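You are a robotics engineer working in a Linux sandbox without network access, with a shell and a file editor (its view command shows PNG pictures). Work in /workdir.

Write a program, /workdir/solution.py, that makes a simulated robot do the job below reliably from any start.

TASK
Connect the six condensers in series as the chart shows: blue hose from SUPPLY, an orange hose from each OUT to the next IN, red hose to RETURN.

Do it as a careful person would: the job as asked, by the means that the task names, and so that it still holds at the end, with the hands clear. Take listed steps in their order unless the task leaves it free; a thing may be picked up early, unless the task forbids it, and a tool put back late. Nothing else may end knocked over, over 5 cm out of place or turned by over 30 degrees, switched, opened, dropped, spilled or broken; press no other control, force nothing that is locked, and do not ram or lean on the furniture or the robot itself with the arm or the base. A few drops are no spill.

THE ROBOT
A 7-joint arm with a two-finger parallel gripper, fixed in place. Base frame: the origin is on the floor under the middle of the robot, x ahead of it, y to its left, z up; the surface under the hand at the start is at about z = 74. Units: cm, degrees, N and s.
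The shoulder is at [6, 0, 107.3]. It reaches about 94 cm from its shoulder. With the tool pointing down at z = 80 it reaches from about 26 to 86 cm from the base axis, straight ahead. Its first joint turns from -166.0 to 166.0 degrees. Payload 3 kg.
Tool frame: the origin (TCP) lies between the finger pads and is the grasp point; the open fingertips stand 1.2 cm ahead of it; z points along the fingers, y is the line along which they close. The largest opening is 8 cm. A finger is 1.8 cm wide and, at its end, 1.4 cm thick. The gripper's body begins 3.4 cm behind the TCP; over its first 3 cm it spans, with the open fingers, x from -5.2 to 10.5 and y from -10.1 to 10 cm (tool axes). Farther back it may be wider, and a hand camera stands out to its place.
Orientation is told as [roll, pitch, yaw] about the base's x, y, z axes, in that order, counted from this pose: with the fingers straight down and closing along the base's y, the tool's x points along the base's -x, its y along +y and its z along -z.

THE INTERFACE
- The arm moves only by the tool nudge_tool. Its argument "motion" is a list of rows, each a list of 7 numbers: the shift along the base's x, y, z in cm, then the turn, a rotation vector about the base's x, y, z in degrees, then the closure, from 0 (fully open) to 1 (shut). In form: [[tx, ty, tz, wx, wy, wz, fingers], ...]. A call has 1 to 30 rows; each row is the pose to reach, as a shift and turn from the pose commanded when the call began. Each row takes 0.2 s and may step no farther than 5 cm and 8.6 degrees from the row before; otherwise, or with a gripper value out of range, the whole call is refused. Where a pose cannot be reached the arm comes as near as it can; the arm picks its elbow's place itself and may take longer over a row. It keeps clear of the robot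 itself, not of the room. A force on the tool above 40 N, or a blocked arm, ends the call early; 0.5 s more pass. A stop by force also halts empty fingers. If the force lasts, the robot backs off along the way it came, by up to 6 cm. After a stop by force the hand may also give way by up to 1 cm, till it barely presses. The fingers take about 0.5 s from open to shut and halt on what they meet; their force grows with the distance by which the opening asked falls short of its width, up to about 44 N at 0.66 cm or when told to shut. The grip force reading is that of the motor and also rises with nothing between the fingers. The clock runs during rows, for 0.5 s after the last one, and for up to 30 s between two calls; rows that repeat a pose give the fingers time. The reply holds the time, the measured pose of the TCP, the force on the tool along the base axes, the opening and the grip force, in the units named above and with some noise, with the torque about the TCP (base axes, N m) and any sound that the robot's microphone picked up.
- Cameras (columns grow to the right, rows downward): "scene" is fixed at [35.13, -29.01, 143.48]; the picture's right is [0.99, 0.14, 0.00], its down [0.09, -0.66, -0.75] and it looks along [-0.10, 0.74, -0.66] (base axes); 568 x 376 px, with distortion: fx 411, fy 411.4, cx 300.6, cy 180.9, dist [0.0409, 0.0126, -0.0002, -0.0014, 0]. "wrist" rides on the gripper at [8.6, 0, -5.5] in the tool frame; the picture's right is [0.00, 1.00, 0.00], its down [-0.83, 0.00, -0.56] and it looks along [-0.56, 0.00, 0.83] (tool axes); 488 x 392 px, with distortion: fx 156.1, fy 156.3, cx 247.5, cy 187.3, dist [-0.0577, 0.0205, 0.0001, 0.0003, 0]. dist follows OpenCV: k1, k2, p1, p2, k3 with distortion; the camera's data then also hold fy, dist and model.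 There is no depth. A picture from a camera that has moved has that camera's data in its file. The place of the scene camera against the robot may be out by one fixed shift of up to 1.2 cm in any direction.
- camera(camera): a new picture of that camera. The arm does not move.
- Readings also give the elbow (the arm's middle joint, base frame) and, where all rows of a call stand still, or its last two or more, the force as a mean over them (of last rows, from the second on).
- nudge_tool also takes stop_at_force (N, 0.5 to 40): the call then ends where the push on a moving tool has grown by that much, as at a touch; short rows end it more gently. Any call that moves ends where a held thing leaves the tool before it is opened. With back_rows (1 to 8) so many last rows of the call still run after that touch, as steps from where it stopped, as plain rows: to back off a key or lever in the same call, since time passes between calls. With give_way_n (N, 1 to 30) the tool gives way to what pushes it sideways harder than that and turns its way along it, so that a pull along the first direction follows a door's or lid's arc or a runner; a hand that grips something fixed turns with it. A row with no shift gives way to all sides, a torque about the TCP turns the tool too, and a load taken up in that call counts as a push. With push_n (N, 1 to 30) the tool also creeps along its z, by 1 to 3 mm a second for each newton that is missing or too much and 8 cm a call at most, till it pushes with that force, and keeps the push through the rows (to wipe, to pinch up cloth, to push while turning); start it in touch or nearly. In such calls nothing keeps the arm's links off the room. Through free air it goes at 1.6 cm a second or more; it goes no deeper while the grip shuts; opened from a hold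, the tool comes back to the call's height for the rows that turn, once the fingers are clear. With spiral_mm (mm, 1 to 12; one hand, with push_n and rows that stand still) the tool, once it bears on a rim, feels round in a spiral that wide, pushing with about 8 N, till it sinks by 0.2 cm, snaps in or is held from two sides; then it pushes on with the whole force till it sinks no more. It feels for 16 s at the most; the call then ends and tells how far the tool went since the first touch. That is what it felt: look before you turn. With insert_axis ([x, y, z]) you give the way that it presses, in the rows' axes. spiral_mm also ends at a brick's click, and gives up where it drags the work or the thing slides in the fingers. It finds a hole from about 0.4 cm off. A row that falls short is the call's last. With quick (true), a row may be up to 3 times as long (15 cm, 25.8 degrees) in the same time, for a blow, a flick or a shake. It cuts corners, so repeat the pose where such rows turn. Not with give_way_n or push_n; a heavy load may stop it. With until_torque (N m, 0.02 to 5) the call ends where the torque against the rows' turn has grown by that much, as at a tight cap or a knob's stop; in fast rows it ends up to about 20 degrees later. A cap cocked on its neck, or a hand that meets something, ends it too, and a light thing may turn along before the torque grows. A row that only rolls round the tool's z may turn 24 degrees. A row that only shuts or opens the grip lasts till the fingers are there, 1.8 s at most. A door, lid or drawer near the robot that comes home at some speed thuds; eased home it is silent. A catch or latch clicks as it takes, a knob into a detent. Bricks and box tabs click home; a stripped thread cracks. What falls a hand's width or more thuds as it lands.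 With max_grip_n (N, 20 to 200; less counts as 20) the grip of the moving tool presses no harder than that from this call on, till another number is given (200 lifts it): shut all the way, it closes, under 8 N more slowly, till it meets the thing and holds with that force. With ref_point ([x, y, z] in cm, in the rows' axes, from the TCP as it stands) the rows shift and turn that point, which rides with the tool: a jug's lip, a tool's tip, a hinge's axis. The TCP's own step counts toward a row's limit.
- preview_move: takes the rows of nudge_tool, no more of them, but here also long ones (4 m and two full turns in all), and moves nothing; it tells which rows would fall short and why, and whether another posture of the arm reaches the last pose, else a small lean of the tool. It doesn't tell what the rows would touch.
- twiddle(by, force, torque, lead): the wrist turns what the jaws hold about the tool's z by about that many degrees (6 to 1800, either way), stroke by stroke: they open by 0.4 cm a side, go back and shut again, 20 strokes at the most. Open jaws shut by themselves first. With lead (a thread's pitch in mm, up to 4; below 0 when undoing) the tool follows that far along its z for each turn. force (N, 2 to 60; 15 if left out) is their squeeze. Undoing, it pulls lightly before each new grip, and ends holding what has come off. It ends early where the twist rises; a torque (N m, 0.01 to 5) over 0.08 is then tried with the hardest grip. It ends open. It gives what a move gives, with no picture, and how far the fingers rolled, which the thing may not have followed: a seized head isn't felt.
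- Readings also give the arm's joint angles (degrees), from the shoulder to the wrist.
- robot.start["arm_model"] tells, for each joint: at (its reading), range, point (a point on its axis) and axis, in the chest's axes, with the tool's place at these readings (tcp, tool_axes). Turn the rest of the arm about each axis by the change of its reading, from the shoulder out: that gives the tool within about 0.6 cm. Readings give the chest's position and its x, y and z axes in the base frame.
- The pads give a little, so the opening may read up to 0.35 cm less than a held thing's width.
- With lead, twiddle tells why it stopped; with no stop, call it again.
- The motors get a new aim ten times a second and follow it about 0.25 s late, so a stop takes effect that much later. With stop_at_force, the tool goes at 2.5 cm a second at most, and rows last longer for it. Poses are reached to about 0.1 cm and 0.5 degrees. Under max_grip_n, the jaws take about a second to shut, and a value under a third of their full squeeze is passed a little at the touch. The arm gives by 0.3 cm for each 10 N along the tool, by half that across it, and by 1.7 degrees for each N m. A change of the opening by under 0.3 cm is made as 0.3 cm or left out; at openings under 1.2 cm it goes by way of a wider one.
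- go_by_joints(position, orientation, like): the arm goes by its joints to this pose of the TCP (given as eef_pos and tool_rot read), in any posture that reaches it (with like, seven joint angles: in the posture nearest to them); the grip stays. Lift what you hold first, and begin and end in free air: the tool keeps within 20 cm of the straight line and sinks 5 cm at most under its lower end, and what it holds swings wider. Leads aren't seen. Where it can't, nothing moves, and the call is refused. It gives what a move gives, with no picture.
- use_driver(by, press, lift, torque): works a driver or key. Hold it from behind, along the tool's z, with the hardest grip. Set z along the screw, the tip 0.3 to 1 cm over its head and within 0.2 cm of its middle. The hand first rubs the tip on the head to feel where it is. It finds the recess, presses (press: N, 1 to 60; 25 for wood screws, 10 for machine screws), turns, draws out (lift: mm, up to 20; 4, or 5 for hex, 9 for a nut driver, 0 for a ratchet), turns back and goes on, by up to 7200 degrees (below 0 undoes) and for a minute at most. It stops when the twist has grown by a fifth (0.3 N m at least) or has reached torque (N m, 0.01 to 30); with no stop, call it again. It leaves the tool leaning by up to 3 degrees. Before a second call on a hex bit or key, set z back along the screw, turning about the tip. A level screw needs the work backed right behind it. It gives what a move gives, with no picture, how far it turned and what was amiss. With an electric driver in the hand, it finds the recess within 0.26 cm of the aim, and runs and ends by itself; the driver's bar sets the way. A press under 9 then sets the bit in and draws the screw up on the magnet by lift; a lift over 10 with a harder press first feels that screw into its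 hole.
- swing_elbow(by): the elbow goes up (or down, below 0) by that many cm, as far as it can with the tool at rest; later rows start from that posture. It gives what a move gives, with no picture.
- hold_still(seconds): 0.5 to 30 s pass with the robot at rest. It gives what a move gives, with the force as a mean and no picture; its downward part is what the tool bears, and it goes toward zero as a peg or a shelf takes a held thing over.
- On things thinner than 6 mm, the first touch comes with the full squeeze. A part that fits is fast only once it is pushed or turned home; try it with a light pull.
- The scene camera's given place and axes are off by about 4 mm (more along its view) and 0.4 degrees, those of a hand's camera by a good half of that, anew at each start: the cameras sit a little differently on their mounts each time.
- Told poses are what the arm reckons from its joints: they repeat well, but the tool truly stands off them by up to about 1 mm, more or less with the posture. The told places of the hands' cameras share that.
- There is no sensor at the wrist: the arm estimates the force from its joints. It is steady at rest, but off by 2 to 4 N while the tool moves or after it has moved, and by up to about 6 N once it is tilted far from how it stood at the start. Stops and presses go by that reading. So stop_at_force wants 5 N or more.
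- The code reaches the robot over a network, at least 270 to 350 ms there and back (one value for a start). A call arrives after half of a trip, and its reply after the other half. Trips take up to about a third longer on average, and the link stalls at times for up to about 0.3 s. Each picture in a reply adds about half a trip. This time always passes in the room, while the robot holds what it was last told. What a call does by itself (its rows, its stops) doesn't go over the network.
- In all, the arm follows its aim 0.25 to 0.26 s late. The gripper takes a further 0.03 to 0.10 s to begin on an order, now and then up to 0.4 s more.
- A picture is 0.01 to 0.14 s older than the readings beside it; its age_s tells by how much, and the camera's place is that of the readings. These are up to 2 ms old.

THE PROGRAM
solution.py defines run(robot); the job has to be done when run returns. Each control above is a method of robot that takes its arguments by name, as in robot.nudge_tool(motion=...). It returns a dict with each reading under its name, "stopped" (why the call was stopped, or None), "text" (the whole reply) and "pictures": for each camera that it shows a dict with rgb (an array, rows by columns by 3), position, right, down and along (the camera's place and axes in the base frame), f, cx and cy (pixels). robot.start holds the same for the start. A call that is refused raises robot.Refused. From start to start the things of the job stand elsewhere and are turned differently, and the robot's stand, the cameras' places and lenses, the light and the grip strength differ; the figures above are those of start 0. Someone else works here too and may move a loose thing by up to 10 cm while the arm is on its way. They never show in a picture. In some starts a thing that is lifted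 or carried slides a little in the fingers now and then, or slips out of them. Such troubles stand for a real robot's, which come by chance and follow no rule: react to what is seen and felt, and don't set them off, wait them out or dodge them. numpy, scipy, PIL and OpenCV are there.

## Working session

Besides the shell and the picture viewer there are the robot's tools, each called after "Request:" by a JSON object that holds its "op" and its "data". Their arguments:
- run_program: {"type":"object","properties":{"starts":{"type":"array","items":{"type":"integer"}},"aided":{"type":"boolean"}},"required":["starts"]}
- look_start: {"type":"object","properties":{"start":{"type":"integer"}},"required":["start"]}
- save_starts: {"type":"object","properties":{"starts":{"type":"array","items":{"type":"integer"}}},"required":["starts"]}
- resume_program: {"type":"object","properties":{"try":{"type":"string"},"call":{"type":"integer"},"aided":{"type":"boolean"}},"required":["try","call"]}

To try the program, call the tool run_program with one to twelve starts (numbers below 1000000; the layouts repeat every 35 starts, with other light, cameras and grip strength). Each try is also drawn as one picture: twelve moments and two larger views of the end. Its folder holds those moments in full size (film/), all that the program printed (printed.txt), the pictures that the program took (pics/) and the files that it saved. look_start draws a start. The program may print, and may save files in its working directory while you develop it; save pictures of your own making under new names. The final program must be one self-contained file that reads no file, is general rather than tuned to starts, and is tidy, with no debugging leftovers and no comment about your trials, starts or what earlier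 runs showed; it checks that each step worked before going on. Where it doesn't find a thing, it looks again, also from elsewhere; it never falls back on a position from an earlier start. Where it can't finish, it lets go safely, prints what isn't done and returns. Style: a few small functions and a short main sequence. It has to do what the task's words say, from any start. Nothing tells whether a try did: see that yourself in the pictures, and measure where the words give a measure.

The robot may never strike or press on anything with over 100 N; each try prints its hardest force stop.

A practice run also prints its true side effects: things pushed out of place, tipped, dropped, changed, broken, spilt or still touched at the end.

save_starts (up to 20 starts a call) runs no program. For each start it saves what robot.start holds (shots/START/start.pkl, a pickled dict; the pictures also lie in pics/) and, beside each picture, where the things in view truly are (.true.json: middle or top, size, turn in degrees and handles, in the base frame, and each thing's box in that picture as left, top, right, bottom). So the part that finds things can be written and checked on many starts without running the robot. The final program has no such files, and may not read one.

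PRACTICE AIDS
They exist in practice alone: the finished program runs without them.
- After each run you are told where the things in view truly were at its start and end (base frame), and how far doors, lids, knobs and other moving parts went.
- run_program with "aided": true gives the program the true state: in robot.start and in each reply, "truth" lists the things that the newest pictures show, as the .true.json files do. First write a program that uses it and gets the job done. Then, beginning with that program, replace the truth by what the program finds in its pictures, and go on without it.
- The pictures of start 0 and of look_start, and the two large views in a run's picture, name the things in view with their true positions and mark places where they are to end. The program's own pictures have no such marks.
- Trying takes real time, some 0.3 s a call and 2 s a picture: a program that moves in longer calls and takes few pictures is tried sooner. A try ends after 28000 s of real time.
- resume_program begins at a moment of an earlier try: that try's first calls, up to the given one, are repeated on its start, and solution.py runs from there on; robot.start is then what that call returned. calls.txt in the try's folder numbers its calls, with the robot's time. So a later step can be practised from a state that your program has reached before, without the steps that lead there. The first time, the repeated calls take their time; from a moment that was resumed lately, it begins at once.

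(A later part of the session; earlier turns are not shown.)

```bash
cd /workdir; cat src/d_plan.py
```

```text
def hand_points(opening):
    """Points on the outside of the hand and wrist, in the tool frame."""
    fingers = [(x, side * (opening / 2 + y), z) for x in (-0.9, 0.9) for side in (-1, 1)
               for y, z in ((0, 1.2), (1.4, 1.2), (1.6, 0), (0, 0), (2.5, -3))]
    body = [(x * side, y, z) for x, z in ((2.6, -3.7), (2.9, -7), (3.2, -10)) for side in (-1, 1) for y in range(-10, 11, 2)]
    box = list(product([-5.2], (-3, 0, 3), (-4.8, -6.5, -8.3)))
    camera = [(x, y, z) for x, z in ((5, -6), (7.1, -6.2), (9.5, -5.2), (11, -7.1), (9, -8.5)) for y in (-1.3, 1.3)]
    wrist = [(r * np.cos(a), r * np.sin(a), z) for r, z in ((4.5, -11), (5, -15), (6, -20), (6, -25)) for a in np.arange(12) * np.pi / 6]
    return np.array(fingers + body + box + camera + wrist)


def room_clearance(points, solids=SOLIDS):
    """Distance from each point to the table and what stands on it, below zero inside."""
    beyond = np.maximum(solids[:, 0] - points[..., None, :], points[..., None, :] - solids[:, 1])
    return (np.linalg.norm(np.maximum(beyond, 0), axis=-1) + np.minimum(beyond.max(-1), 0)).min(-1)


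def hose_balls(hoses, own=None):
    """Hoses and their couplings as rows of x, y, z, radius and how much it matters to touch them."""
    lines = [(*point, 0.3, 0.15 if hose is own else 1) for hose in hoses for point in hose.line]
    ends = [(*(end.centre + along * end.axis), radius, 1) for hose in hoses for end in hose.ends
            for along, radius in ((-1.5, 0.42), (-0.7, 0.65), (0, 0.65), (0.7, 0.65), (1.7, 0.25))]
    return np.reshape(lines + ends, (-1, 5))


def post_balls(ports):
    """Plugged couplings with the stiff start of their hoses, as obstacles."""
    return hose_balls([Hose(post.colour, [post], post.centre + np.outer([2.5, 3.3], UP)) for post in map(seated, ports)])


def crowding(grasp, balls):
    """How deeply the fingers would run into hoses on their way in, or pinch them, plus a little for the hand's body."""
    way = np.arange(0, 3, 0.6)[:, None, None] * grasp.way
    x, y, z = np.moveaxis((balls[:, :3] - grasp.point + way) @ grasp.frame, -1, 0)
    depth = np.minimum.reduce([0.9 - abs(x), 1.2 - z, z + 3.4, grasp.opening / 2 + 1.4 - 0.25 * np.minimum(z - 1.2, 0) - abs(y)]) + balls[:, 3]
    between = abs(y) + balls[:, 3] < grasp.opening / 2
    depth[1:][between[1:]] = -1
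    pressed = (z[0] < -3.4) & (z[0] > -10) & (abs(x[0]) < 3.5) & (abs(y[0]) < 10)
    return (np.clip(depth + 0.15, 0, 1) * balls[:, 4]).max(initial=0) + 0.004 * pressed.sum()


def upright(end):
    """The pose that the fingers are set to for a coupling: one that leans on its tip, they stand upright."""
    (x, y, z), low = end.axis, end.centre[2] < -2
    if z > (-0.65 if low else -0.8):
        return end
    return end._replace(centre=np.maximum(end.centre, [-99, -99, -2.75]), axis=unit([0.3 * x, min(y, 0.1) if low else y, z]))


def plan_grasps(target, balls, tilts, back=0.65, rolls=range(-90, 91, 15), skew=0):
    """Ways to take a coupling with the fingers at these angles to its axis, best first; they may be turned by `skew` about the vertical."""
    own = np.linalg.norm(np.cross(balls[:, :3] - target.centre, target.axis), axis=1) < 0.5
    balls = balls[~(own & (abs((balls[:, :3] - target.centre) @ target.axis + 0.5) < 3))]
    centre, axis = upright(target).centre, turn(UP, skew) @ upright(target).axis
    natural = -UP + np.array([0, 0.6, 0]) * abs(axis[2])
    grasps = []
    for roll, tilt in product(rolls, tilts):
        way = turn(axis, roll) @ unit(natural - (natural @ axis) * axis)
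        sin, cos = np.sin(np.radians(tilt)), np.cos(np.radians(tilt))
        z, x = axis * cos + way * sin, axis * sin - way * cos
        frame, edge = np.c_[x, np.cross(z, x), z], 1.2 * sin + 0.9 * abs(cos)
        wider = 3 * max(abs(target.axis @ frame[:, 1]) - 0.2, 0)
        for depth, needed in ((1.2, 0.15), (0.9, 0.15), (0.6, -0.3 if way[2] < -0.8 else -0.05)):
            point = centre - back * axis + (depth - edge) * way
            hand = point + hand_points(2.6 + wider) @ frame.T
            room = np.r_[room_clearance(hand[:20]), room_clearance(hand[20:], np.vstack([SOLIDS, POSTS]))]
            if room[:20].min() > needed and room[20:].min() > 0.6:
                break
        else:
            continue
        cost = (abs(roll) / 90) ** 2 + 0.2 * (1.2 - depth) + 0.1 * tilts.index(tilt) + 0.3 * ramp(room[20:].min(), 1.5, 0.6) + abs(skew) / 70
        cost += ramp(angle(z, -UP), 50, 70) + ramp(abs(np.degrees(np.arctan2(frame[1, 1], -frame[0, 1]))), 40, 140)
        for opening, shift in ((2.6, 0), (2.0, 0), (2.4, -0.35), (2.4, 0.35)):
            grasp = Grasp(0, point + shift * frame[:, 1], frame, unit(np.minimum(way, [1, 1, 0])), opening + wider, depth < 0.7)
            grasps.append(grasp._replace(cost=cost + 0.1 * (opening < 2.5) + 4 * crowding(grasp, balls)))
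    return sorted(grasps, key=lambda g: g.cost)


def coiled(hose):
    """Whether a hose lies curled up in a ring."""
    return np.linalg.norm(hose.line - np.mean([end.centre for end in hose.ends], 0), axis=1).max() < 8


def in_the_way(line, port):
    """Whether a loose hose reaches up to this pair of ports, or stands up in front of it."""
    u, n, z = (line - [PORTS[port] + 2.5, 0, 0]).T
    return ((abs(u) < 6.5) & (n > -7.5) & (z > -2.5) | (abs(u) < 5.3) & (n > -15) & (z > -2)).any()


def curl(hose, end):
    """1 if the hose, seen from above, bends to the left on its way from this coupling, else -1."""
    line = hose.line[::1 if end is hose.ends[0] else -1] - end.centre
    return 1 if np.cross(line[:-1], line[1:])[:, 2].sum() > 0 else -1


def is_left(hose, end):
    """Whether a coupling has its partner on its right when its tip points at the robot."""
    for other in hose.ends:
        if other is not end:
            return np.cross(end.axis + other.axis, other.centre - end.centre)[2] > 0
    return curl(hose, end) < 0


def lies_over(upper, lower):
    offsets = upper.line[:, None] - lower.line
    return ((np.linalg.norm(offsets[..., :2], axis=2) < 0.7) & (offsets[..., 2] > 0.2)).any()


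def pinches(places, balls):
    """Grasps by which a hose could be carried, best first; `places` pairs a cost with a coupling or a stretch of hose."""
    found = []
    for cost, place in places:
        place = place._replace(axis=place.axis * (-1 if place.axis[1] + place.axis[2] > 0.5 else 1))
        grasps = plan_grasps(place, balls, [90, 75, 60, 45], 0, (0, -20, 20))[:1]
        if not grasps or grasps[0].cost > 0.7:
            grasps += [grasp for skew in (-35, 35) for grasp in plan_grasps(place, balls, [90, 70, 50], 0, [0], skew)[:1]]
        found += [(grasp._replace(cost=grasp.cost + cost), place) for grasp in sorted(grasps, key=lambda g: g.cost)[:1]]
    return sorted(found, key=lambda item: item[0].cost)


def handles(hose, balls):
    """Grasps by which a hose on the table could be dragged, best first, each with the place that it takes."""
    places = [(0.2 * is_left(hose, end), end) for end in hose.ends]
    for k in range(2, len(hose.line) - 2, 2):
        tangent = unit(hose.line[k - 1] - hose.line[k + 1])
        if abs(tangent[2]) < 0.5:
            places.append((1.2 + 0.08 * min(k, len(hose.line) - k), Coupling(hose.colour, hose.line[k] + [0, 0, 0.3], tangent, 0)))
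    return pinches(places, balls)


def free_place(hose, end, others, avoid, port):
    """The turn about one coupling and the shift that lay the hose where that coupling is easy to take."""
    heading = np.degrees(np.arctan2(end.axis[0], -end.axis[1]))
    shape, taken = hose_balls([hose])[:, :3] - end.centre, cKDTree(np.vstack([hose_balls(others)[:, :2], [999, 999]]))
    blue = cKDTree([other.centre[:2] for some in others for other in some.ends if other.colour == BLUE] + [[999, 999]])
    best = (np.inf,)
    for new, u, n in product(range(-45, 46, 15), np.arange(-6, 57, 1.5), (-16.5, -18, -20, -22, -24)):
        spin, goal = turn(UP, new - heading), np.array([u, n, end.centre[2]])
        points = shape @ spin.T + goal
        cost = 3 * ramp(taken.query(goal[:2])[0], 3.8, 1.5) + 0.08 * ramp(taken.query(points[:, :2])[0], 2.5, 0.5).sum()
        cost += 4 * ramp(blue.query(points[:, :2])[0].min(), 4, 1.5) + 0.3 * ramp(points[:, 1] + 3 * (points[:, 2] > -2.5), -6, -3).sum()
        cost += 0.3 * (ramp(points[:, 1], -25, -27) + ramp(abs(points[:, 0] - 26), 33, 36)).sum()
        cost += 2 * in_the_way(points, port) + 0.1 * abs(u - end.centre[0]) + 0.04 * (end.centre[1] - n) + 0.2 * max(n - end.centre[1], 0)
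        cost += 0.004 * abs(new - heading) + 0.012 * abs(new) + sum(1.5 * ramp(np.linalg.norm(goal - spot), 7, 3) for spot in avoid)
        best = min(best, (cost, new - heading, *(goal - end.centre)))
    note('free place', f1(best))  # DEBUG
    return turn(UP, best[1]), np.array(best[2:])
```

```bash
cd /workdir; cat src/e_act.py src/z_debug.py
```

```text
def locate(arm):
    """The manifold's rough frame from the first pictures, or else from new ones taken elsewhere; None if it is not seen."""
    bench, point, frame = find_manifold(arm.robot.start["pictures"].values()), arm.at, arm.frame
    for spin in (turn(UP, degrees) for degrees in (0, -30, 20)):
        if bench is None:
            arm.go((spin @ point + 10 * UP, spin @ frame), rest=1)
            bench = find_manifold([arm.robot.camera(camera=name)["pictures"][name] for name in ("scene", "wrist")])
    return bench


def set_up(arm):
    """Find the manifold and calibrate the wrist camera on its ports; True if that worked."""
    bench = locate(arm)
    if bench is None:
        return False
    arm.bench = bench
    arm.go(np.r_[arm.at[:2], max(arm.at[2], 22)], opening=1.3)
    arm.cross((np.array([24, -16, 20.0]), hand_frame(0)))
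    for shift in (0, 3, -3):
        views = [arm.look_from([u + shift, -15, 14], hand_frame(-10)) for u in (8, 24, 40)]
        arm.bench = find_manifold([view.picture for view in views]) or arm.bench
        for u, n, z, pitch, yaw in ((40, -5, 12, 5, 25), (34, -3, 11, 46, 0), (12, -3, 11, 46, 0), (8, -5, 12, 5, -25)):
            views.append(arm.look_from([u + shift, n, z], hand_frame(pitch, yaw)))
        fit = calibrate(views, arm.bench, arm.bench.to_base(arm.at + arm.frame @ [0.9, 0, 0.6]))
        if fit is not None:
            arm.bench, arm.mount = fit
            return True
    return False


def shake_off(arm):
    """Get rid of a hose that hangs on a finger: swing the open hand about, low over the table."""
    low = np.array([24, -18, 0.5])
    arm.travel(low + 6 * UP, hand_frame(0))
    for opening, pitch, roll in ((5, 0, 0), (2, 30, 0), (5, -35, 0), (5, 0, 28), (2, 0, -28), (5, 0, 0)):
        arm.go((low, turn([0, 1, 0], roll) @ hand_frame(pitch)), opening=opening, rest=1)
    arm.go(low + 10 * UP)


def survey(arm, colours):
    """The hoses of these colours that lie loose, and the views that show them."""
    stations = [([u, -14 - 3 * (k % 2), 13], hand_frame(-12 + 18 * (k % 2))) for k, u in enumerate(range(-5, 56, 12))]
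    for again in (True, True, False):
        views = arm.tour(stations[::-1] if arm.at[0] > 25 else stations)
        orange = np.array([view.paint[..., ORANGE] for view in views])
        if not again or orange[::2].min(0).sum() + orange[1::2].min(0).sum() < 130:
            break
        note('EV shake')  # DEBUG
        shake_off(arm)
    ends = [find_couplings(views, colour, [-18, -33, -4.7], [68, -3, -1]) for colour in colours]
    return [hose for some in ends for hose in join_ends(views, some)], views


def view_ports(arm, left, right):
    """Views of the ports between two places on the manifold: from the front, well to both sides, and from above."""
    low = [([u, -10.5, 7.5], hand_frame(44)) for u in np.linspace(left - 12, right + 13, round((right - left) / 9) + 4)]
    high = [([u + 6, -10.5, 13], hand_frame(10)) for u in np.arange(right, left - 1, -12)]
    return arm.tour(low + high)


def pitch_of(held):
    return np.degrees(np.arctan2(held.axis[0], held.axis[2]))


def tip_of(held):
    return held.centre + 2.02 * held.axis


def close_in(arm, grasp):
    """Go in to a grasp, the last stretch by feel; False if something was in the way."""
    if not (arm.go((grasp.point - 1.8 * grasp.way, grasp.frame), step=1.3, rest=1, stop_at_force=15)
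            and arm.go(grasp.point - 0.6 * grasp.way, step=0.5, stop_at_force=12)):
        return False
    if not grasp.on_table:
        arm.go(grasp.point, step=0.3, stop_at_force=8)
    elif not arm.go(grasp.point + 0.5 * grasp.way, step=0.1, stop_at_force=6):
        note('touch', f1((arm.at - grasp.point) @ grasp.way))  # DEBUG
        arm.go(arm.at - 0.1 * grasp.way, rest=1)
    return True


def let_go(arm, way, opening):
    """Open the fingers and back out."""
    arm.go(opening=opening, rest=2)
    arm.go(arm.at - 2 * way, arm.at - 8 * way, step=1.5)


def held_as(arm, end):
    """A coupling between the shut fingers, in the tool frame."""
    return end._replace(centre=(end.centre - arm.at) @ arm.frame * [1, 0, 1], axis=unit(end.axis @ arm.frame * [1, 0, 1]))


def firm(held):
    """Whether a coupling lies in the fingers well enough to be plugged in."""
    return 22 < pitch_of(held) < 68 and tip_of(held) @ held.axis > 1.95 and np.cross(held.axis, held.centre)[1] > -1.3


def follow(grasp, target, seen):
    """The grasp that was planned for a coupling, moved to where it is seen now."""
    target, seen = upright(target), upright(seen)
    spin = Rotation.align_vectors([seen.axis], [target.axis])[0].as_matrix()
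    return grasp._replace(point=seen.centre + spin @ (grasp.point - target.centre), frame=spin @ grasp.frame, way=spin @ grasp.way)


def reachable(arm, grasps):
    """The first of the good grasps that the arm can reach, or None."""
    grasp = next((grasp for grasp in grasps[:24:3] if grasp.cost < 3 and arm.reaches(grasp.point, grasp.frame)), None)
    note('grasp', grasp and (f1(grasp.cost), f1(grasp.point), f1(grasp.frame[:, 2]), f1(grasp.way), f1(grasp.opening), grasp.on_table))  # DEBUG
    return grasp


def hover(arm, target, grasp, views):
    """Come close to a grasp; the coupling as it is seen from there if there are views of it, or None if it is gone."""
    if not (arm.travel(grasp.point - 7 * grasp.way, grasp.frame, opening=grasp.opening)
            and arm.go((grasp.point - 3 * grasp.way, grasp.frame), step=1.5, rest=1, stop_at_force=15)):
        return None
    return look_closer(arm.look(), views, target, grasp.way) if views else target


def make_room(arm, aside):
    """With a finger standing on a strand: pinch the coupling by its top, draw it aside and sink down around it; the shift made."""
    start = arm.at
    if arm.go(opening=0, max_grip_n=20) and 0.8 < arm.gap < 1.45:
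        arm.go(start + 0.3 * UP, start + 0.3 * UP + aside, start + aside, step=0.6)
        arm.go(opening=1.9, rest=1)
        arm.go(arm.at - UP, step=0.1, stop_at_force=6)
        arm.go(arm.at + 0.1 * UP, rest=1)
    note('EV aside%.1f' % (start[2] - arm.at[2]))  # DEBUG
    return (arm.at - start) * [1, 1, 0]


def take(arm, target, grasp, views, outward=0):
    """Grasp a coupling for plugging; True if it is held well. One that the hand has pushed along is put back."""
    seen = hover(arm, target, grasp, views)
    grasp = follow(grasp, target, seen or target)
    for again in (True, False):
        if not (seen and close_in(arm, grasp)):
            break
        if outward and arm.at[2] > grasp.point[2] + 0.33:
            shift = make_room(arm, 3.5 * outward * unit(np.cross(UP, seen.axis)))
            grasp, seen = grasp._replace(point=grasp.point + shift), seen._replace(centre=seen.centre + shift)
        if not arm.grip():
            break
        arm.held = held = held_as(arm, seen)
        note('held', f1(held.centre), f1(held.axis))  # DEBUG
        if target.centre[2] > -1.5:
            return True
        arm.held = in_hand([arm.look(hide_hand=False)], arm.at, arm.frame, held, 0.03)
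        slid = (arm.held.centre - held.centre) @ held.axis
        note('EV out%.1f/%d' % (tip_of(arm.held) @ arm.held.axis, pitch_of(arm.held)))  # DEBUG
        if firm(arm.held) and (slid > -0.25 or not again):
            return True
        if slid < -0.95 or not again:
            arm.go(arm.at + (target.centre - arm.at - arm.frame @ arm.held.centre) * [1, 1, 0] + 0.3 * UP, step=0.8)
            break
        arm.go(opening=grasp.opening, rest=1)
        grasp, seen = grasp._replace(point=grasp.point + 1.2 * slid * seen.axis), seen._replace(centre=seen.centre + 1.2 * slid * seen.axis)
    let_go(arm, grasp.way, grasp.opening)
    return False


def find_again(arm, end):
    """A coupling on the table that may have moved a little, or None, and new views of it."""
    views = arm.tour([(np.r_[end.centre[:2] + offset, 12], hand_frame(-5)) for offset in ((-7, 2), (0, 6), (8, 2))])
    ends = find_couplings(views, end.colour, end.centre - [4, 4, 0.8], end.centre + [4, 5, 1.5])
    return next((other for other in ends if np.linalg.norm(other.centre - end.centre) < 2.2), None), views


def pick_up(arm, hose, end, hoses, views):
    """Take a coupling off the table, in one way after the other if its coil is in the way; True if it is held."""
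    grasp, outward = reachable(arm, plan_grasps(end, hose_balls(hoses, hose), TILTS)), -1 if is_left(hose, end) else 1
    if grasp and take(arm, end, grasp, views, outward):
        return True
    balls = hose_balls([other for other in hoses if other is not hose])
    for skew, tilts, back, slope in STYLES if coiled(hose) else ():
        if grasp:
            end, views = find_again(arm, end)
        if end is None:
            break
        note('EV y%d/%d' % (skew, tilts[0]))  # DEBUG
        grasp = reachable(arm, plan_grasps(end, balls, tilts, back, [0], outward * skew))
        if grasp and take(arm, end, grasp._replace(way=unit(grasp.way + slope * end.axis)), views, outward):
            return True
    return False


def drag(arm, hose, hoses, avoid, port):
    """Drag a hose to a free place on the table, drawing its ends apart on the last stretch."""
    grasps = handles(hose, hose_balls(hoses, hose))[:6]
    for grasp, place in grasps[len(avoid) // 2:] + grasps[:len(avoid) // 2]:
        end = min(hose.ends, key=lambda end: np.linalg.norm(end.centre - place.centre))
        spin, shift = free_place(hose, end, [other for other in hoses if other is not hose], avoid, port)
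        goal, frame = end.centre + shift + spin @ (grasp.point - end.centre), spin @ grasp.frame
        if not (arm.reaches(grasp.point, grasp.frame) and arm.reaches(goal, frame)):
            continue
        note('drag', f1(grasp.cost), f1(place.centre), f1(place.score), f1(goal), f1(grasp.opening))  # DEBUG
        if (arm.travel(grasp.point + 8 * UP, grasp.frame, opening=grasp.opening) and close_in(arm, grasp)
                and arm.go(opening=0, max_grip_n=20) and arm.gap > 0.3):
            goal[2] = arm.at[2] - max(place.centre[2] - LYING, 0)
            apart = spin @ np.cross(UP, end.axis) * curl(hose, end) * 1.5 * np.clip(6 - np.linalg.norm(hose.line[0] - hose.line[-1]), 0, 3 + len(avoid))
            lift = (3 + 4 * (len(avoid) % 2)) * UP
            arm.go(arm.at + lift + UP, (np.maximum(goal - apart + lift, [-99, -99, arm.at[2] + 1]), frame), step=1.5)
            arm.go(goal - apart + 3 * UP, goal + 0.8 * UP, goal + 0.1 * UP, step=0.5, stop_at_force=8)
        let_go(arm, -UP, max(2.2, arm.gap + 0.8))
        return


def tip_at(held, point, yaw, pitch=None):
    """The hand's pose that brings the held coupling's tip to a point, upright unless a pitch is given."""
    frame = hand_frame(min(pitch_of(held), 54) if pitch is None else pitch, yaw)
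    return np.array(point, float) - frame @ tip_of(held), frame


def at_port(port, yaw, height=1.75):
    """The hand's pose for holding a coupling that stands in a port."""
    return turn(UP, yaw) @ [0, -0.65, height] + [PORTS[port], 0, 0], hand_frame(48, yaw)


def inspect(arm, port, yaw, height, twice):
    """See how the coupling lies in the fingers: over the port, and first before the blue manifold if `twice`."""
    views, over, held = [], [PORTS[port], 0, height], arm.held
    if twice:
        front = [PORTS[[port, port ^ 1]].mean(), -9, height]
        arm.go(tip_at(held, over, yaw), tip_at(held, front, yaw), tip_at(held, [*front[:2], 1.5], yaw, 12), step=2.0, rest=2)
        views.append(arm.look(hide_hand=False))
        arm.go(tip_at(held, front, yaw), step=2.0)
    arm.go(tip_at(held, over, yaw), step=1.2, rest=2)
    views.append(arm.look(hide_hand=False))
    arm.held = in_hand(views, arm.at, arm.frame, held, 0.04 if twice else 0.1)


def find_hole(arm, touch, frame, yaw):
    """Set the tip down around the place where the port should be, till it sinks in; True if it did."""
    clicks = arm.clicks
    for felt, offset in enumerate(POKES @ turn(UP, yaw).T[:2]):
        spot = touch + offset
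        if not arm.go((spot + 0.5 * UP, frame), step=0.3, rest=1) or np.linalg.norm(arm.at - spot) > 0.9:
            return False
        arm.press(spot - 0.6 * UP, frame)
        note('poke', f1(offset), f1(arm.at - touch))  # DEBUG
        sunk = touch[2] - arm.at[2]
        if sunk > 0.17 and arm.clicks == clicks:
            if not arm.press(spot - 1.3 * UP, frame) or touch[2] - arm.at[2] > sunk + 0.13 or felt and sunk > 0.23:
                return True
        if arm.clicks > clicks:
            return True
        touch = touch + np.clip(0.03 - sunk, -0.4, 0.5) * UP
        arm.go(touch + offset + 0.5 * UP, step=0.4)
    return False


def push_home(arm, port, yaw, clicks):
    """Push on into the port till there is one more click; if the coupling sticks, take it higher up and rock it."""
    pushes = [(0.55, 0)]
    for again in (True, True, False):
        for deeper, rock in pushes:
            point, frame = arm.aim or (arm.at, arm.frame)
            rocked = turn(frame[:, 1], -rock) @ frame
            point = point + (frame - rocked) @ tip_of(arm.held) - min(deeper, point[2] - 0.55) * UP
            if arm.clicks > clicks or not arm.press(point, rocked):
                break
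        arm.go(arm.at - 0.15 * UP, step=0.4)
        if arm.clicks > clicks or not again or arm.gap < 0.9:
            return
        note('EV regrip')  # DEBUG
        arm.go(opening=1.7, rest=1)
        arm.go(at_port(port, yaw, 2.4), step=0.3, rest=1)
        if not arm.grip():
            return
        arm.held = held_as(arm, seated(port)._replace(centre=np.array([PORTS[port], 0, 1.6])))
        pushes = [(1.1, 0), (0.35, 0), (0.1, 4), (0.1, -8), (0.1, 8)]


def plug(arm, port, yaw, height):
    """Bring the held coupling over the port at this height, feel for the hole and push; True once it has clicked home."""
    for again in (False, True):
        inspect(arm, port, yaw, height, again)
        if arm.gap < 0.9 or again and not firm(arm.held):
            break
        touch, frame = tip_at(arm.held, [PORTS[port], 0, 0], yaw, min(pitch_of(arm.held) + 1, 58))
        clicks, pops = arm.clicks, arm.pops
        arm.go((touch + UP, frame), step=1.0)
        if find_hole(arm, touch, frame, yaw):
            push_home(arm, port, yaw, clicks)
        if arm.clicks - clicks > arm.pops - pops:
            return True
        arm.go(arm.at + 1.8 * UP, step=0.5)
    return False


def lay_down(arm, spot):
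    """Carry a hose away from the manifold and put it on the table, tips toward the robot."""
    frame = hand_frame(pitch_of(arm.held) - 90)
    point = np.r_[spot, LYING + 0.3] - frame @ arm.held.centre
    arm.go(np.r_[arm.at[:2], max(arm.at[2], 12)], np.array([arm.at[0], -14, max(arm.at[2], 12)]), step=2.0)
    arm.go((point + [0, 4, 14], frame), point + [0, 3, 6], step=2.5)
    arm.go(point, step=1.0, stop_at_force=8)
    let_go(arm, -UP, max(2.4, arm.gap + 1))


def plug_first(arm, port, yaw):
    """Plug in a hose that hangs by one end, coming in low so that the free end trails toward the robot."""
    u = PORTS[port] if port % 2 else min(PORTS[port] + 2.5, 43.5)
    way = [(np.clip(arm.at[0], 0, 50), -14, 11), (u, -12, 11), (u, -9, 8), (u, -9, 1.2), (u, -2, 1.2)]
    poses = [tip_at(arm.held, point, yaw) for point in way]
    return (arm.go(np.r_[arm.at[:2], max(arm.at[2], 6)], step=2.0) and arm.cross(*poses[:2], step=2.5)
            and arm.go(*poses[2:], step=1.5) and plug(arm, port, yaw, 1.2))


def spin_in_port(arm, port, yaw, strokes):
    """Turn the coupling in a port by strokes of the hand, which start and end at this yaw."""
    arc = [at_port(port, yaw - left * np.sign(yaw)) for left in range(25, -1, -5)]
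    for _ in range(strokes):
        arm.go(opening=2.0, rest=1)
        if not (arm.go(arc[0], rest=1, stop_at_force=15) and arm.go(opening=0, max_grip_n=20) and arm.go(*arc[1:], stop_at_force=15)):
            note('EV nospin')  # DEBUG
            return


def leave_port(arm, yaw):
    """Let go of a plugged coupling whose hose hangs over the hand, clear of its left neighbour."""
    arm.go(opening=1.9, rest=2)
    arm.go(arm.at + 0.4 * UP, arm.at + turn(UP, yaw) @ [0.5, 0, 0.4], opening=2.9, rest=1)
    let_go(arm, turn(UP, yaw) @ unit([0, 1, -0.15]), 2.9)


def leave_loop(arm):
    """Let go at a port and back away, standing the hand up so that the hose's loop slides off it."""
    arm.go(opening=2.0, rest=2)
    arm.go(arm.at + [0, -2.5, 0.4], step=1.5)
    (u, _, z), start = arm.at, (arm.at, arm.frame)
    for side, up in ((0, 2), (6, -1), (-6, -1), (0, 9)):
        arm.go(*[(np.array([u + side, n, z + up]), hand_frame(pitch)) for n, pitch in ((-9, 20), (-14, -10))], stop_at_force=7)
        if not arm.reply["stopped"]:
            return
        note('EV hooked')  # DEBUG
        arm.go(start, step=1.5)


def plug_second(arm, port):
    """Carry the held end of a plugged hose along the front of the manifold and plug it in; True if it clicked home."""
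    arm.go(arm.at + max(4 - arm.at[2], 1.5) * UP, step=1.0)
    behind = (arm.at + arm.frame @ tip_of(arm.held))[1] + 4
    arm.go(arm.at - [0, max(behind, 0), 0], tip_at(arm.held, [PORTS[port], min(behind, 0) - 4, 2], 0), step=1.5)
    home = plug(arm, port, 0, 2.0)
    if not home and arm.gap > 0.9:
        arm.go(tip_at(arm.held, [PORTS[port], -5.5, 2], 0), tip_at(arm.held, [PORTS[port], -5.5, -1.5], 0, 30), step=1.0)
    leave_loop(arm)
    return home


class Job:
    """The ports that are plugged, and what has been tried for the next one."""

    def __init__(self, arm):
        self.arm, self.plugged, self.tried, self.spot = arm, set(), [], np.array([24.0, -19])
        self.ways, self.misses, self.resets = [], 0, 0

    def tried_near(self, ends):
        return [spot for spot in self.tried if any(np.linalg.norm(end.centre - spot) < 1.5 for end in ends)]

    def choose(self, hoses, port):
        """The hose to work on next, and its coupling if that can be taken for plugging as it lies."""
        choices = []
        for hose in (hose for hose in hoses if hose.colour == seated(port).colour):
            balls, failures = hose_balls(hoses, hose), len(self.tried_near(hose.ends))
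            base = 0.8 * (len(hose.ends) < 2) + failures + 0.03 * hose.ends[0].centre[0] - in_the_way(hose.line, port)
            base += 0.6 * any(lies_over(other, hose) for other in hoses if other is not hose)
            base += hardness(hose)  # DEBUG
            choices.append((base + 1.8 + min([grasp.cost for grasp, _ in handles(hose, balls)] + [9]), hose, None))
            for end in hose.ends:
                left = is_left(hose, end)
                doubt = 4 * max(0.62 - end.score, 0) + len(self.tried_near([end]))
                doubt += 2 * left if coiled(hose) else 0.4 * (left == self.resets // 2 % 2)
                for grasp in plan_grasps(end, balls, TILTS, rolls=[0])[:1] if failures < 3 else []:
                    if grasp.cost + doubt < 1.3 + 0.2 * len(self.tried) and self.arm.reaches(grasp.point, grasp.frame):
                        choices.append((base + grasp.cost + doubt, hose, end))
        note('choices', [(f1(c[0]), c[2] is not None, f1((c[2] or c[1].ends[0]).centre, 0)) for c in choices])  # DEBUG
        return min(choices, key=lambda choice: choice[0])[1:]

    def start_hose(self, port):
        """Plug one end of a loose hose into this pair of ports, or clear the way for that."""
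        arm, colour = self.arm, seated(port).colour
        hoses, views = survey(arm, {seated(k).colour for k in range(len(PORTS)) if k not in self.plugged})
        if not any(hose.colour == colour for hose in hoses):
            if not self.fetch(colour, views, [-15, -33, -4.6], [65, -4.5, -2.5]):
                self.fetch_stray(colour, 0, PORTS[-1])
            return
        hose, end = self.choose(hoses, port)
        hindering = [other for other in hoses if other is not hose and len(self.tried) < 3 and in_the_way(other.line, port)]
        if hindering or end is None:
            hose = (hindering + [hose])[0]
            drag(arm, hose, hoses, self.tried_near(hose.ends), port)
            self.tried.append(hose.ends[0].centre)
            return
        self.tried.append(end.centre)
        if pick_up(arm, hose, end, hoses, views):
            self.spot = np.clip(end.centre[:2], [0, -22], [52, -17])
            self.seat(port + (not is_left(hose, end)), 4 * coiled(hose))

    def seat(self, port, strokes):
        """Plug in the held end of a loose hose; strokes of spin then swing its free end to the front and a coil to the back."""
        arm, self.ways, self.misses = self.arm, [], 0
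        yaw = ((-25, 40) if strokes else (-10, 8))[port % 2]
        note('EV p%d%s' % (port, '@' * strokes))  # DEBUG
        if plug_first(arm, port, yaw):
            self.plugged.add(port)
            spin_in_port(arm, port, yaw, strokes)
            leave_port(arm, yaw)
            return
        if arm.gap > 0.3:
            lay_down(arm, self.spot)
        else:
            let_go(arm, unit([0, 1, -0.15]), 2.4)
        self.fetch_stray(seated(port).colour, PORTS[port], PORTS[port])

    def connect(self, port, end, views):
        """Take a coupling that hangs or stands at the manifold, from a side not tried yet if that is handy, and plug it in."""
        grasps = plan_grasps(end, post_balls(self.plugged), TILTS)
        grasp = reachable(self.arm, sorted(grasps, key=lambda g: g.cost + 0.25 * sum(angle(g.way, way) < 25 for way in self.ways)))
        if grasp:
            self.ways.append(grasp.way)
            if take(self.arm, end, grasp, views) and plug_second(self.arm, port):
                self.plugged.add(port)
                self.tried, self.ways, self.resets = [], [], 0

    def finish_hose(self, port):
        """Plug the free end of the hose in the pair's other port into this one, or else pull that hose out again."""
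        middle = PORTS[[port, port ^ 1]].mean() + self.misses
        views = view_ports(self.arm, middle, middle)
        ends = free_ends(views, port ^ 1, [seated(k) for k in self.plugged])[:1]
        if ends:
            self.connect(port, ends[0], views)
        self.misses += 1 if self.ways else 2
        if port not in self.plugged and self.misses > 2 and not self.arm.pops:
            self.unplug(port ^ 1, hose_balls([Hose(seated(port).colour, ends, [])]))

    def pinch_and_lift(self, grasp, height, force):
        """Shut the fingers on what is at the grasp and lift it with no more than this force; True if it came along."""
        arm = self.arm
        if arm.travel(grasp.point - 7 * grasp.way, grasp.frame, opening=grasp.opening) and close_in(arm, grasp):
            if (arm.grip() or arm.gap > 0.3) and arm.go(arm.at + height * UP, step=0.6, stop_at_force=force, max_grip_n=200):
                return True
        let_go(arm, grasp.way, max(2.4, arm.gap + 1))
        return False

    def unplug(self, port, partner):
        """Pull the plugged end out again: by turns to come in anew from the front, and to begin over from the table."""
        note('EV unplug')  # DEBUG
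        arm, self.resets = self.arm, self.resets + 1
        grasp = plan_grasps(seated(port), np.vstack([post_balls(self.plugged - {port}), partner]), TILTS)[0]
        if self.pinch_and_lift(grasp, 9, 28):
            self.plugged.discard(port)
            arm.pops = max(arm.pops - 1, 0)
            arm.held = held_as(arm, seated(port)._replace(centre=seated(port).centre + 9 * UP))
            if self.resets % 2 and arm.gap < 1.35:
                self.seat(port, 2)
            else:
                lay_down(arm, self.spot)

    def fetch(self, colour, views, low, high):
        """Pinch a stretch of loose hose within a box and lay it on the open table; True if one was tried."""
        known = [follow_hose(views, seated(k), HOSE_LENGTH / 2)[0][0] for k in self.plugged]
        strands = find_strands(views, colour, low, high, np.reshape(known, (-1, 3)))
        grasps = pinches([(2 * (1 - strand.score) + len(self.tried_near([strand])), strand) for strand in strands], post_balls(self.plugged))
        note('EV fetch%d' % len(grasps), [(f1(s.centre, 0), f1(s.score)) for _, s in grasps[:1]])  # DEBUG
        for grasp, strand in grasps[:5]:
            if grasp.cost < 3 and self.arm.reaches(grasp.point, grasp.frame):
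                self.tried.append(strand.centre)
                self.arm.held = Coupling(colour, np.array([0.2, 0, 0.7]), unit([1, 0, 1]), 0)
                if self.pinch_and_lift(grasp, 18, 7):
                    lay_down(self.arm, self.spot)
                return True
        return False

    def fetch_stray(self, colour, left, right):
        """Bring a loose hose that lies on or behind the manifold back to the table."""
        return self.fetch(colour, view_ports(self.arm, left, right), [left - 12, -3.5, 1.2 if colour == BLUE else 0], [right + 14, 7, 10])

    def check(self):
        """Strike out the ports whose couplings have come out; after a pop, plug those anew that the views leave in doubt."""
        arm = self.arm
        views = view_ports(arm, 0, PORTS[max(self.plugged)])
        states = {port: port_state(views, port) for port in sorted(self.plugged, reverse=True)}
        lost = {port for port, state in states.items() if state is False}
        note('EV lost%s' % sorted(lost))  # DEBUG
        self.plugged -= lost
        unexplained = arm.pops - len(lost)
        for port in (port for port, state in states.items() if state is None):
            if unexplained > 0:
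                note('EV anew%d' % port)  # DEBUG
                arm.pops = 0
                self.plugged.discard(port)
                self.connect(port, seated(port), [])
                unexplained += arm.pops - 1
        arm.pops, self.ways, self.misses = 0, [], 0
        for port in {port & ~1 for port in states if not {port, port ^ 1} & self.plugged}:
            self.fetch_stray(seated(port).colour, PORTS[port], PORTS[port])

    def work(self):
        """Take the next step; False once all ports are plugged and seen to be."""
        if self.plugged and (self.arm.pops or len(self.plugged) == len(PORTS)):
            self.check()
        if len(self.plugged) == len(PORTS):
            return False
        port = min(set(range(len(PORTS))) - self.plugged)
        note('LINK', port) if not self.tried and port ^ 1 not in self.plugged else None  # DEBUG
        if port ^ 1 in self.plugged:
            self.finish_hose(port)
        else:
            self.start_hose(port)
        return True


def run(robot):
    arm = Arm(robot)
    if not set_up(arm):
        print("Nothing is connected: the manifold was not found.")
        return
    job = Job(arm)
    for _ in range(80):
        try:
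            if not job.work():
                break
        except (robot.Refused, ValueError):
            note('EV EXC', __import__('traceback').format_exc())  # DEBUG
            let_go(arm, arm.frame[:, 2], 2.4)
    arm.travel([24, -16, 16], hand_frame(10))
    missing = [name for port, name in enumerate(PORT_NAMES) if port not in job.plugged]
    print("Not connected: " + ", ".join(missing) if missing else "All hoses are connected.")


import pickle, time
LOG = []
def f1(v, k=2): return np.round(np.asarray(v, float), k).tolist()
def note(*a):
    with open('trace.txt', 'a') as f:
        print('#', *a, file=f)
def trace(arm, goal):
    r = arm.reply; e = np.linalg.norm(arm.at - goal[0]); a = np.degrees(Rotation.from_matrix(arm.frame @ goal[1].T).magnitude())
    force = np.array(r.get("mean force", r["wrist_force"])) @ arm.bench.axes
    with open('trace.txt', 'a') as f:
        print('t', r['time_s'], f1(arm.at), 'e %.2f %.1f' % (e, a), 'F', np.round(force).astype(int).tolist(), 'g', r['finger_gap'], round(r['grasp_force']), 'q', np.round(r['joint angles']).astype(int).tolist(), r.get('heard') or '', r['stopped'] or '', file=f)
def keep(arm, shot):
    p = shot['pictures']['wrist']
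    LOG.append(dict(position=np.array(p['position']), truth=shot.get('truth'), origin=arm.bench.origin, yaw=arm.bench.yaw, mount=arm.mount, at=arm.at, frame=arm.frame, gap=arm.reply['finger_gap'], t=arm.reply['time_s']))
    pickle.dump(LOG, open('log.pkl', 'wb'))
    note('pic', len(LOG) - 1, 'wall %d' % (time.time() - T0))
    if time.time() - T0 > CAP:
        raise TimeoutError
def hardness(hose):
    mid = np.mean([e.centre for e in hose.ends], 0)
    return HARD * np.linalg.norm(hose.line - mid, axis=1).max()
T0, CAP, HARD = time.time(), 6000, 0
_run = run
def run(robot):
    try:
        _run(robot)
    except TimeoutError:
        print('cap')
```

```bash
cd /workdir; ls; ls runs 2>/dev/null | tail -3; cat tt.sh; cat sm.py | head -60
```

```text
base.py
benches.pkl
cl.py
cq.py
ds.py
ds2.py
ds3.py
ds4.py
ds5.py
ds6.py
e1.py
e2.py
e26.py
e3.py
e4.py
e5.py
e6.py
e7.py
ed.py
ef.py
ef2.py
ef3.py
ef4.py
ef5.py
ev.sh
exp1.py
exp2.py
exp3.py
exp4.py
f2.py
f3.py
fake.py
hoses.pkl
hv.py
ih.py
inhand.pkl
kin.py
lib.py
m1.py
m2.py
m3.py
m4.py
mk.sh
mkexp.py
off.py
ov.py
p.out
p1.out
p2.out
pb.py
pf.py
pics
ports.pkl
psets.pkl
pv.sh
runs
sheet.py
shots
sm.py
solution.py
sp.py
src
src_015
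src_016
src_017
src_018
src_020
src_023
src_025
src_026
start0
sv.py
sv2.py
sw.py
sz.py
t1.py
t10.py
t11.py
t12.pkl
t12.py
t13.py
t14.py
t15.py
t16.py
t17.py
t18.py
t19.py
t2.py
t20.py
t21.py
t22.py
t23.py
t24.py
t25.py
t26.py
t27.py
t28.py
t29.py
t3.py
t30.py
t31.py
t32.py
t33.py
t34.py
t35.py
t4.py
t5.py
t6.py
t7.py
t8.py
t9.py
tab.pkl
tr.sh
tt.sh
v
z.py
zc.py
zp.py
zq.py
026_start7
026_start90
026_start92
#!/bin/sh
# tt.sh RUN START picfrom picto : trace between pictures
awk -v a=$3 -v b=$4 '/^# pic/{p=$3} p>=a && p<b' runs/$1_start$2/trace.txt | grep -v "^# found\|^# pair\|^# shift" | sed 's/ q \[[^]]*\]//; s/stopped in row \([0-9]*\): the force on the tool/STOP\1/' | cut -c1-${W:-140}
import sys,re,glob,ast
run=sys.argv[1]
for d in ([f'runs/{run}_start{s}' for s in sys.argv[2:]] or sorted(glob.glob(f'runs/{run}_start*'),key=lambda d:int(d.split('start')[1]))):
    print('==',d.split('start')[1],end=''); pic=0; wall=0; cand=[]; seats=[]
    def flush():
        global cand,seats
        if seats: print(' V%s:%s'%(pic,''.join(seats)),end=''); seats=[]
        if cand: c=max(cand,key=lambda c:c[1]+.03*max(c[2],-3)); print(' c(%s|%s)'%(','.join(map(str,c[0])),c[1]),end=''); cand=[]
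    for l in open(d+'/trace.txt'):
        if l.startswith('# seat'):
            m=re.match(r'# seat (\d+) (\[.*?\]) (\S+) (\S+)',l); o=eval(m[2]); s=float(m[4])
            seats.append('#' if s>(.58 if m[3]=='True' else .45) and sum(x*x for x in o)**.5<.3 else '.' if m[3]=='True' or s>.55 and o[2]>.45 else '?'); continue
        if l.startswith('# candidate'):
            m=re.match(r'# candidate (\[.*?\]) (\[.*?\]) (\S+) (\S+) (\S+)',l); m[5]=='True' and cand.append((eval(m[1]),float(m[3]),float(m[4]))); continue
        if l.startswith(('# found','# pair')): continue
        flush()
        if l.startswith('# pic'): pic=int(l.split()[2]); wall=l.split()[4]
        elif l.startswith('# LINK'): print('\n L%s@%s'%(l.split()[2],wall),end='')
        elif l.startswith('# drag'): print(' D%d'%pic,end='')
        elif l.startswith('# close'): print(' g%d(%s)'%(pic,l.split()[-1]),end='')
        elif l.startswith('# held'): print('H',end='')
        elif l.startswith('# poke'): print('.',end='')
        elif l.startswith('# REPLUG'): print(' R',end='')
        elif l.startswith('# EV'): print(' '+l[5:].strip(),end='')
        elif l.startswith('t '):
            for k,v in (('snap','S'),('pop','!POP'),('thud','!thud'),('limit at 40','!40N'),('blocked','!blk'),('left the','!slip'),('slipped','!slip')):
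                if k in l: print(v,end='')
    flush(); print(' END@%s'%wall)
```

```bash
cd /workdir; grep -h "^# seat" runs/02[3-6]_start*/trace.txt | python3 -c "
import sys,re,numpy as np
R=[]
for l in sys.stdin:
    m=re.match(r'# seat (\d+) (\[.*?\]) (\S+) (\S+)',l); o=eval(m[2]); R.append((m[3]=='True',float(m[4]),np.linalg.norm(o),o[2],int(m[1])))
print(len(R))
for r in sorted(R):
    if r[0] or r[1]<0.5 or r[2]>0.25: print(r[0],r[1],round(r[2],2),r[3],r[4],end=' | ')
"; echo; for s in 2 3 5 7 14 19 36 44 47 48 90 92; do echo "== $s"; grep -B1 "limit at 40\|above 40" runs/026_start$s/trace.txt | sed 's/ q \[[^]]*\]//; s/stopped in row \([0-9]*\): the force on the tool/STOP\1/' | cut -c1-130 | head -8; done
```

```text
178
False 0.14 1.13 -0.76 0 | False 0.2 0.48 0.35 3 | False 0.21 1.13 -1.11 1 | False 0.23 1.03 -0.14 2 | False 0.24 0.86 -0.77 3 | False 0.26 0.79 0.77 3 | False 0.32 0.09 0.02 1 | False 0.36 0.94 0.89 11 | False 0.43 0.1 0.07 11 | False 0.44 0.19 0.03 10 | False 0.45 0.26 0.01 9 | False 0.45 0.29 0.28 9 | False 0.45 0.84 0.18 9 | False 0.46 0.09 0.01 8 | False 0.47 0.02 0.02 0 | False 0.47 0.16 0.08 11 | False 0.47 0.19 0.04 8 | False 0.47 0.38 -0.14 8 | False 0.49 0.1 0.04 8 | False 0.49 0.15 0.0 4 | False 0.49 0.16 -0.02 10 | False 0.49 0.18 0.05 10 | False 0.5 0.36 -0.04 2 | False 0.57 0.26 0.23 9 | False 0.64 0.98 0.97 5 | False 0.72 0.27 0.07 12 | True 0.21 0.66 0.61 2 | True 0.24 0.74 0.58 5 | True 0.54 0.13 -0.01 2 | True 0.56 0.1 -0.02 2 | True 0.59 0.08 0.05 6 | True 0.59 0.14 0.02 6 | True 0.6 0.17 0.02 6 | True 0.66 0.09 -0.01 13 | True 0.67 0.05 0.02 13 | True 0.68 0.03 0.01 12 | True 0.68 0.05 0.02 12 | True 0.68 0.07 0.04 13 | True 0.69 0.05 0.03 12 | True 0.69 0.05 0.02 13 | True 0.74 0.03 -0.03 13 | 
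== 2
== 3
== 5
== 7
== 14
t 1681.9 [28.38, -4.8, -1.94] e 0.07 0.1 F [2, -2, 0] g 2.58 0  
t 1682.9 [28.38, -4.8, -1.92] e 0.02 0.0 F [3, -4, 3] g 1.99 0  STOP1 passed its limit at 40 N (the readings are from after the st
--
# in hand [-0.81, 0.01, 0.12] [0.7, 0.0, 0.71] -> [-0.81, 0.0, 0.18] 78.98 2.04
t 1967.0 [39.7, -4.87, 0.42] e 0.85 5.0 F [1, -3, -2] g 1.18 31  STOP9 passed its limit at 40 N (the readings are from after the s
== 19
t 701.2 [-1.55, -18.06, -3.68] e 0.19 0.1 F [2, -1, 3] g 2.58 0  
t 702.3 [-1.54, -18.02, -3.68] e 0.04 0.0 F [2, -1, 6] g 1.35 0  STOP1 passed its limit at 40 N (the readings are from after the s
== 36
== 44
t 2294.1 [19.03, -15.2, -2.49] e 0.14 0.0 F [0, 1, 1] g 2.96 0  
t 2295.9 [18.93, -15.06, -1.93] e 0.59 0.4 F [0, 2, 9] g 0.0 9  STOP1 passed its limit at 40 N (the readings are from after the st
--
t 2400.0 [32.95, -0.51, 1.79] e 0.00 0.0 F [-1, 0, 3] g 2.01 0  
t 2401.6 [33.09, -0.84, 1.4] e 0.46 12.9 F [0, -1, 3] g 2.01 0  STOP3 passed its limit at 40 N (the readings are from after the st
== 47
== 48
t 1720.4 [28.91, -0.99, 1.81] e 0.73 0.7 F [1, -3, 16] g 1.16 32  
t 1721.9 [28.9, -1.0, 1.4] e 0.86 0.6 F [-1, -1, 1] g 1.16 32 snap STOP4 passed its limit at 40 N (the readings are from after the
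--
t 1960.4 [32.04, -0.36, 2.05] e 1.95 0.5 F [0, 4, 7] g 1.21 32  STOP3 passed its limit at 42 N (the readings are from after the st
t 1961.8 [32.02, -0.6, 2.03] e 4.66 0.7 F [0, -3, -4] g 1.21 32  STOP3 passed its limit at 40 N (the readings are from after the s
--
t 1979.4 [32.47, -0.75, 2.34] e 0.58 0.2 F [-11, 10, -28] g 1.19 32  
t 1981.0 [32.45, -0.78, 2.38] e 0.76 0.7 F [-3, 2, -4] g 1.19 32  STOP4 passed its limit at 40 N (the readings are from after the 
== 90
== 92
t 1496.6 [35.66, -0.52, 1.91] e 1.23 1.0 F [5, -7, 37] g 1.22 32  
t 1498.0 [35.6, -0.62, 2.16] e 1.62 1.7 F [3, -6, 8] g 1.22 32  STOP3 passed its limit at 40 N (the readings are from after the st
```

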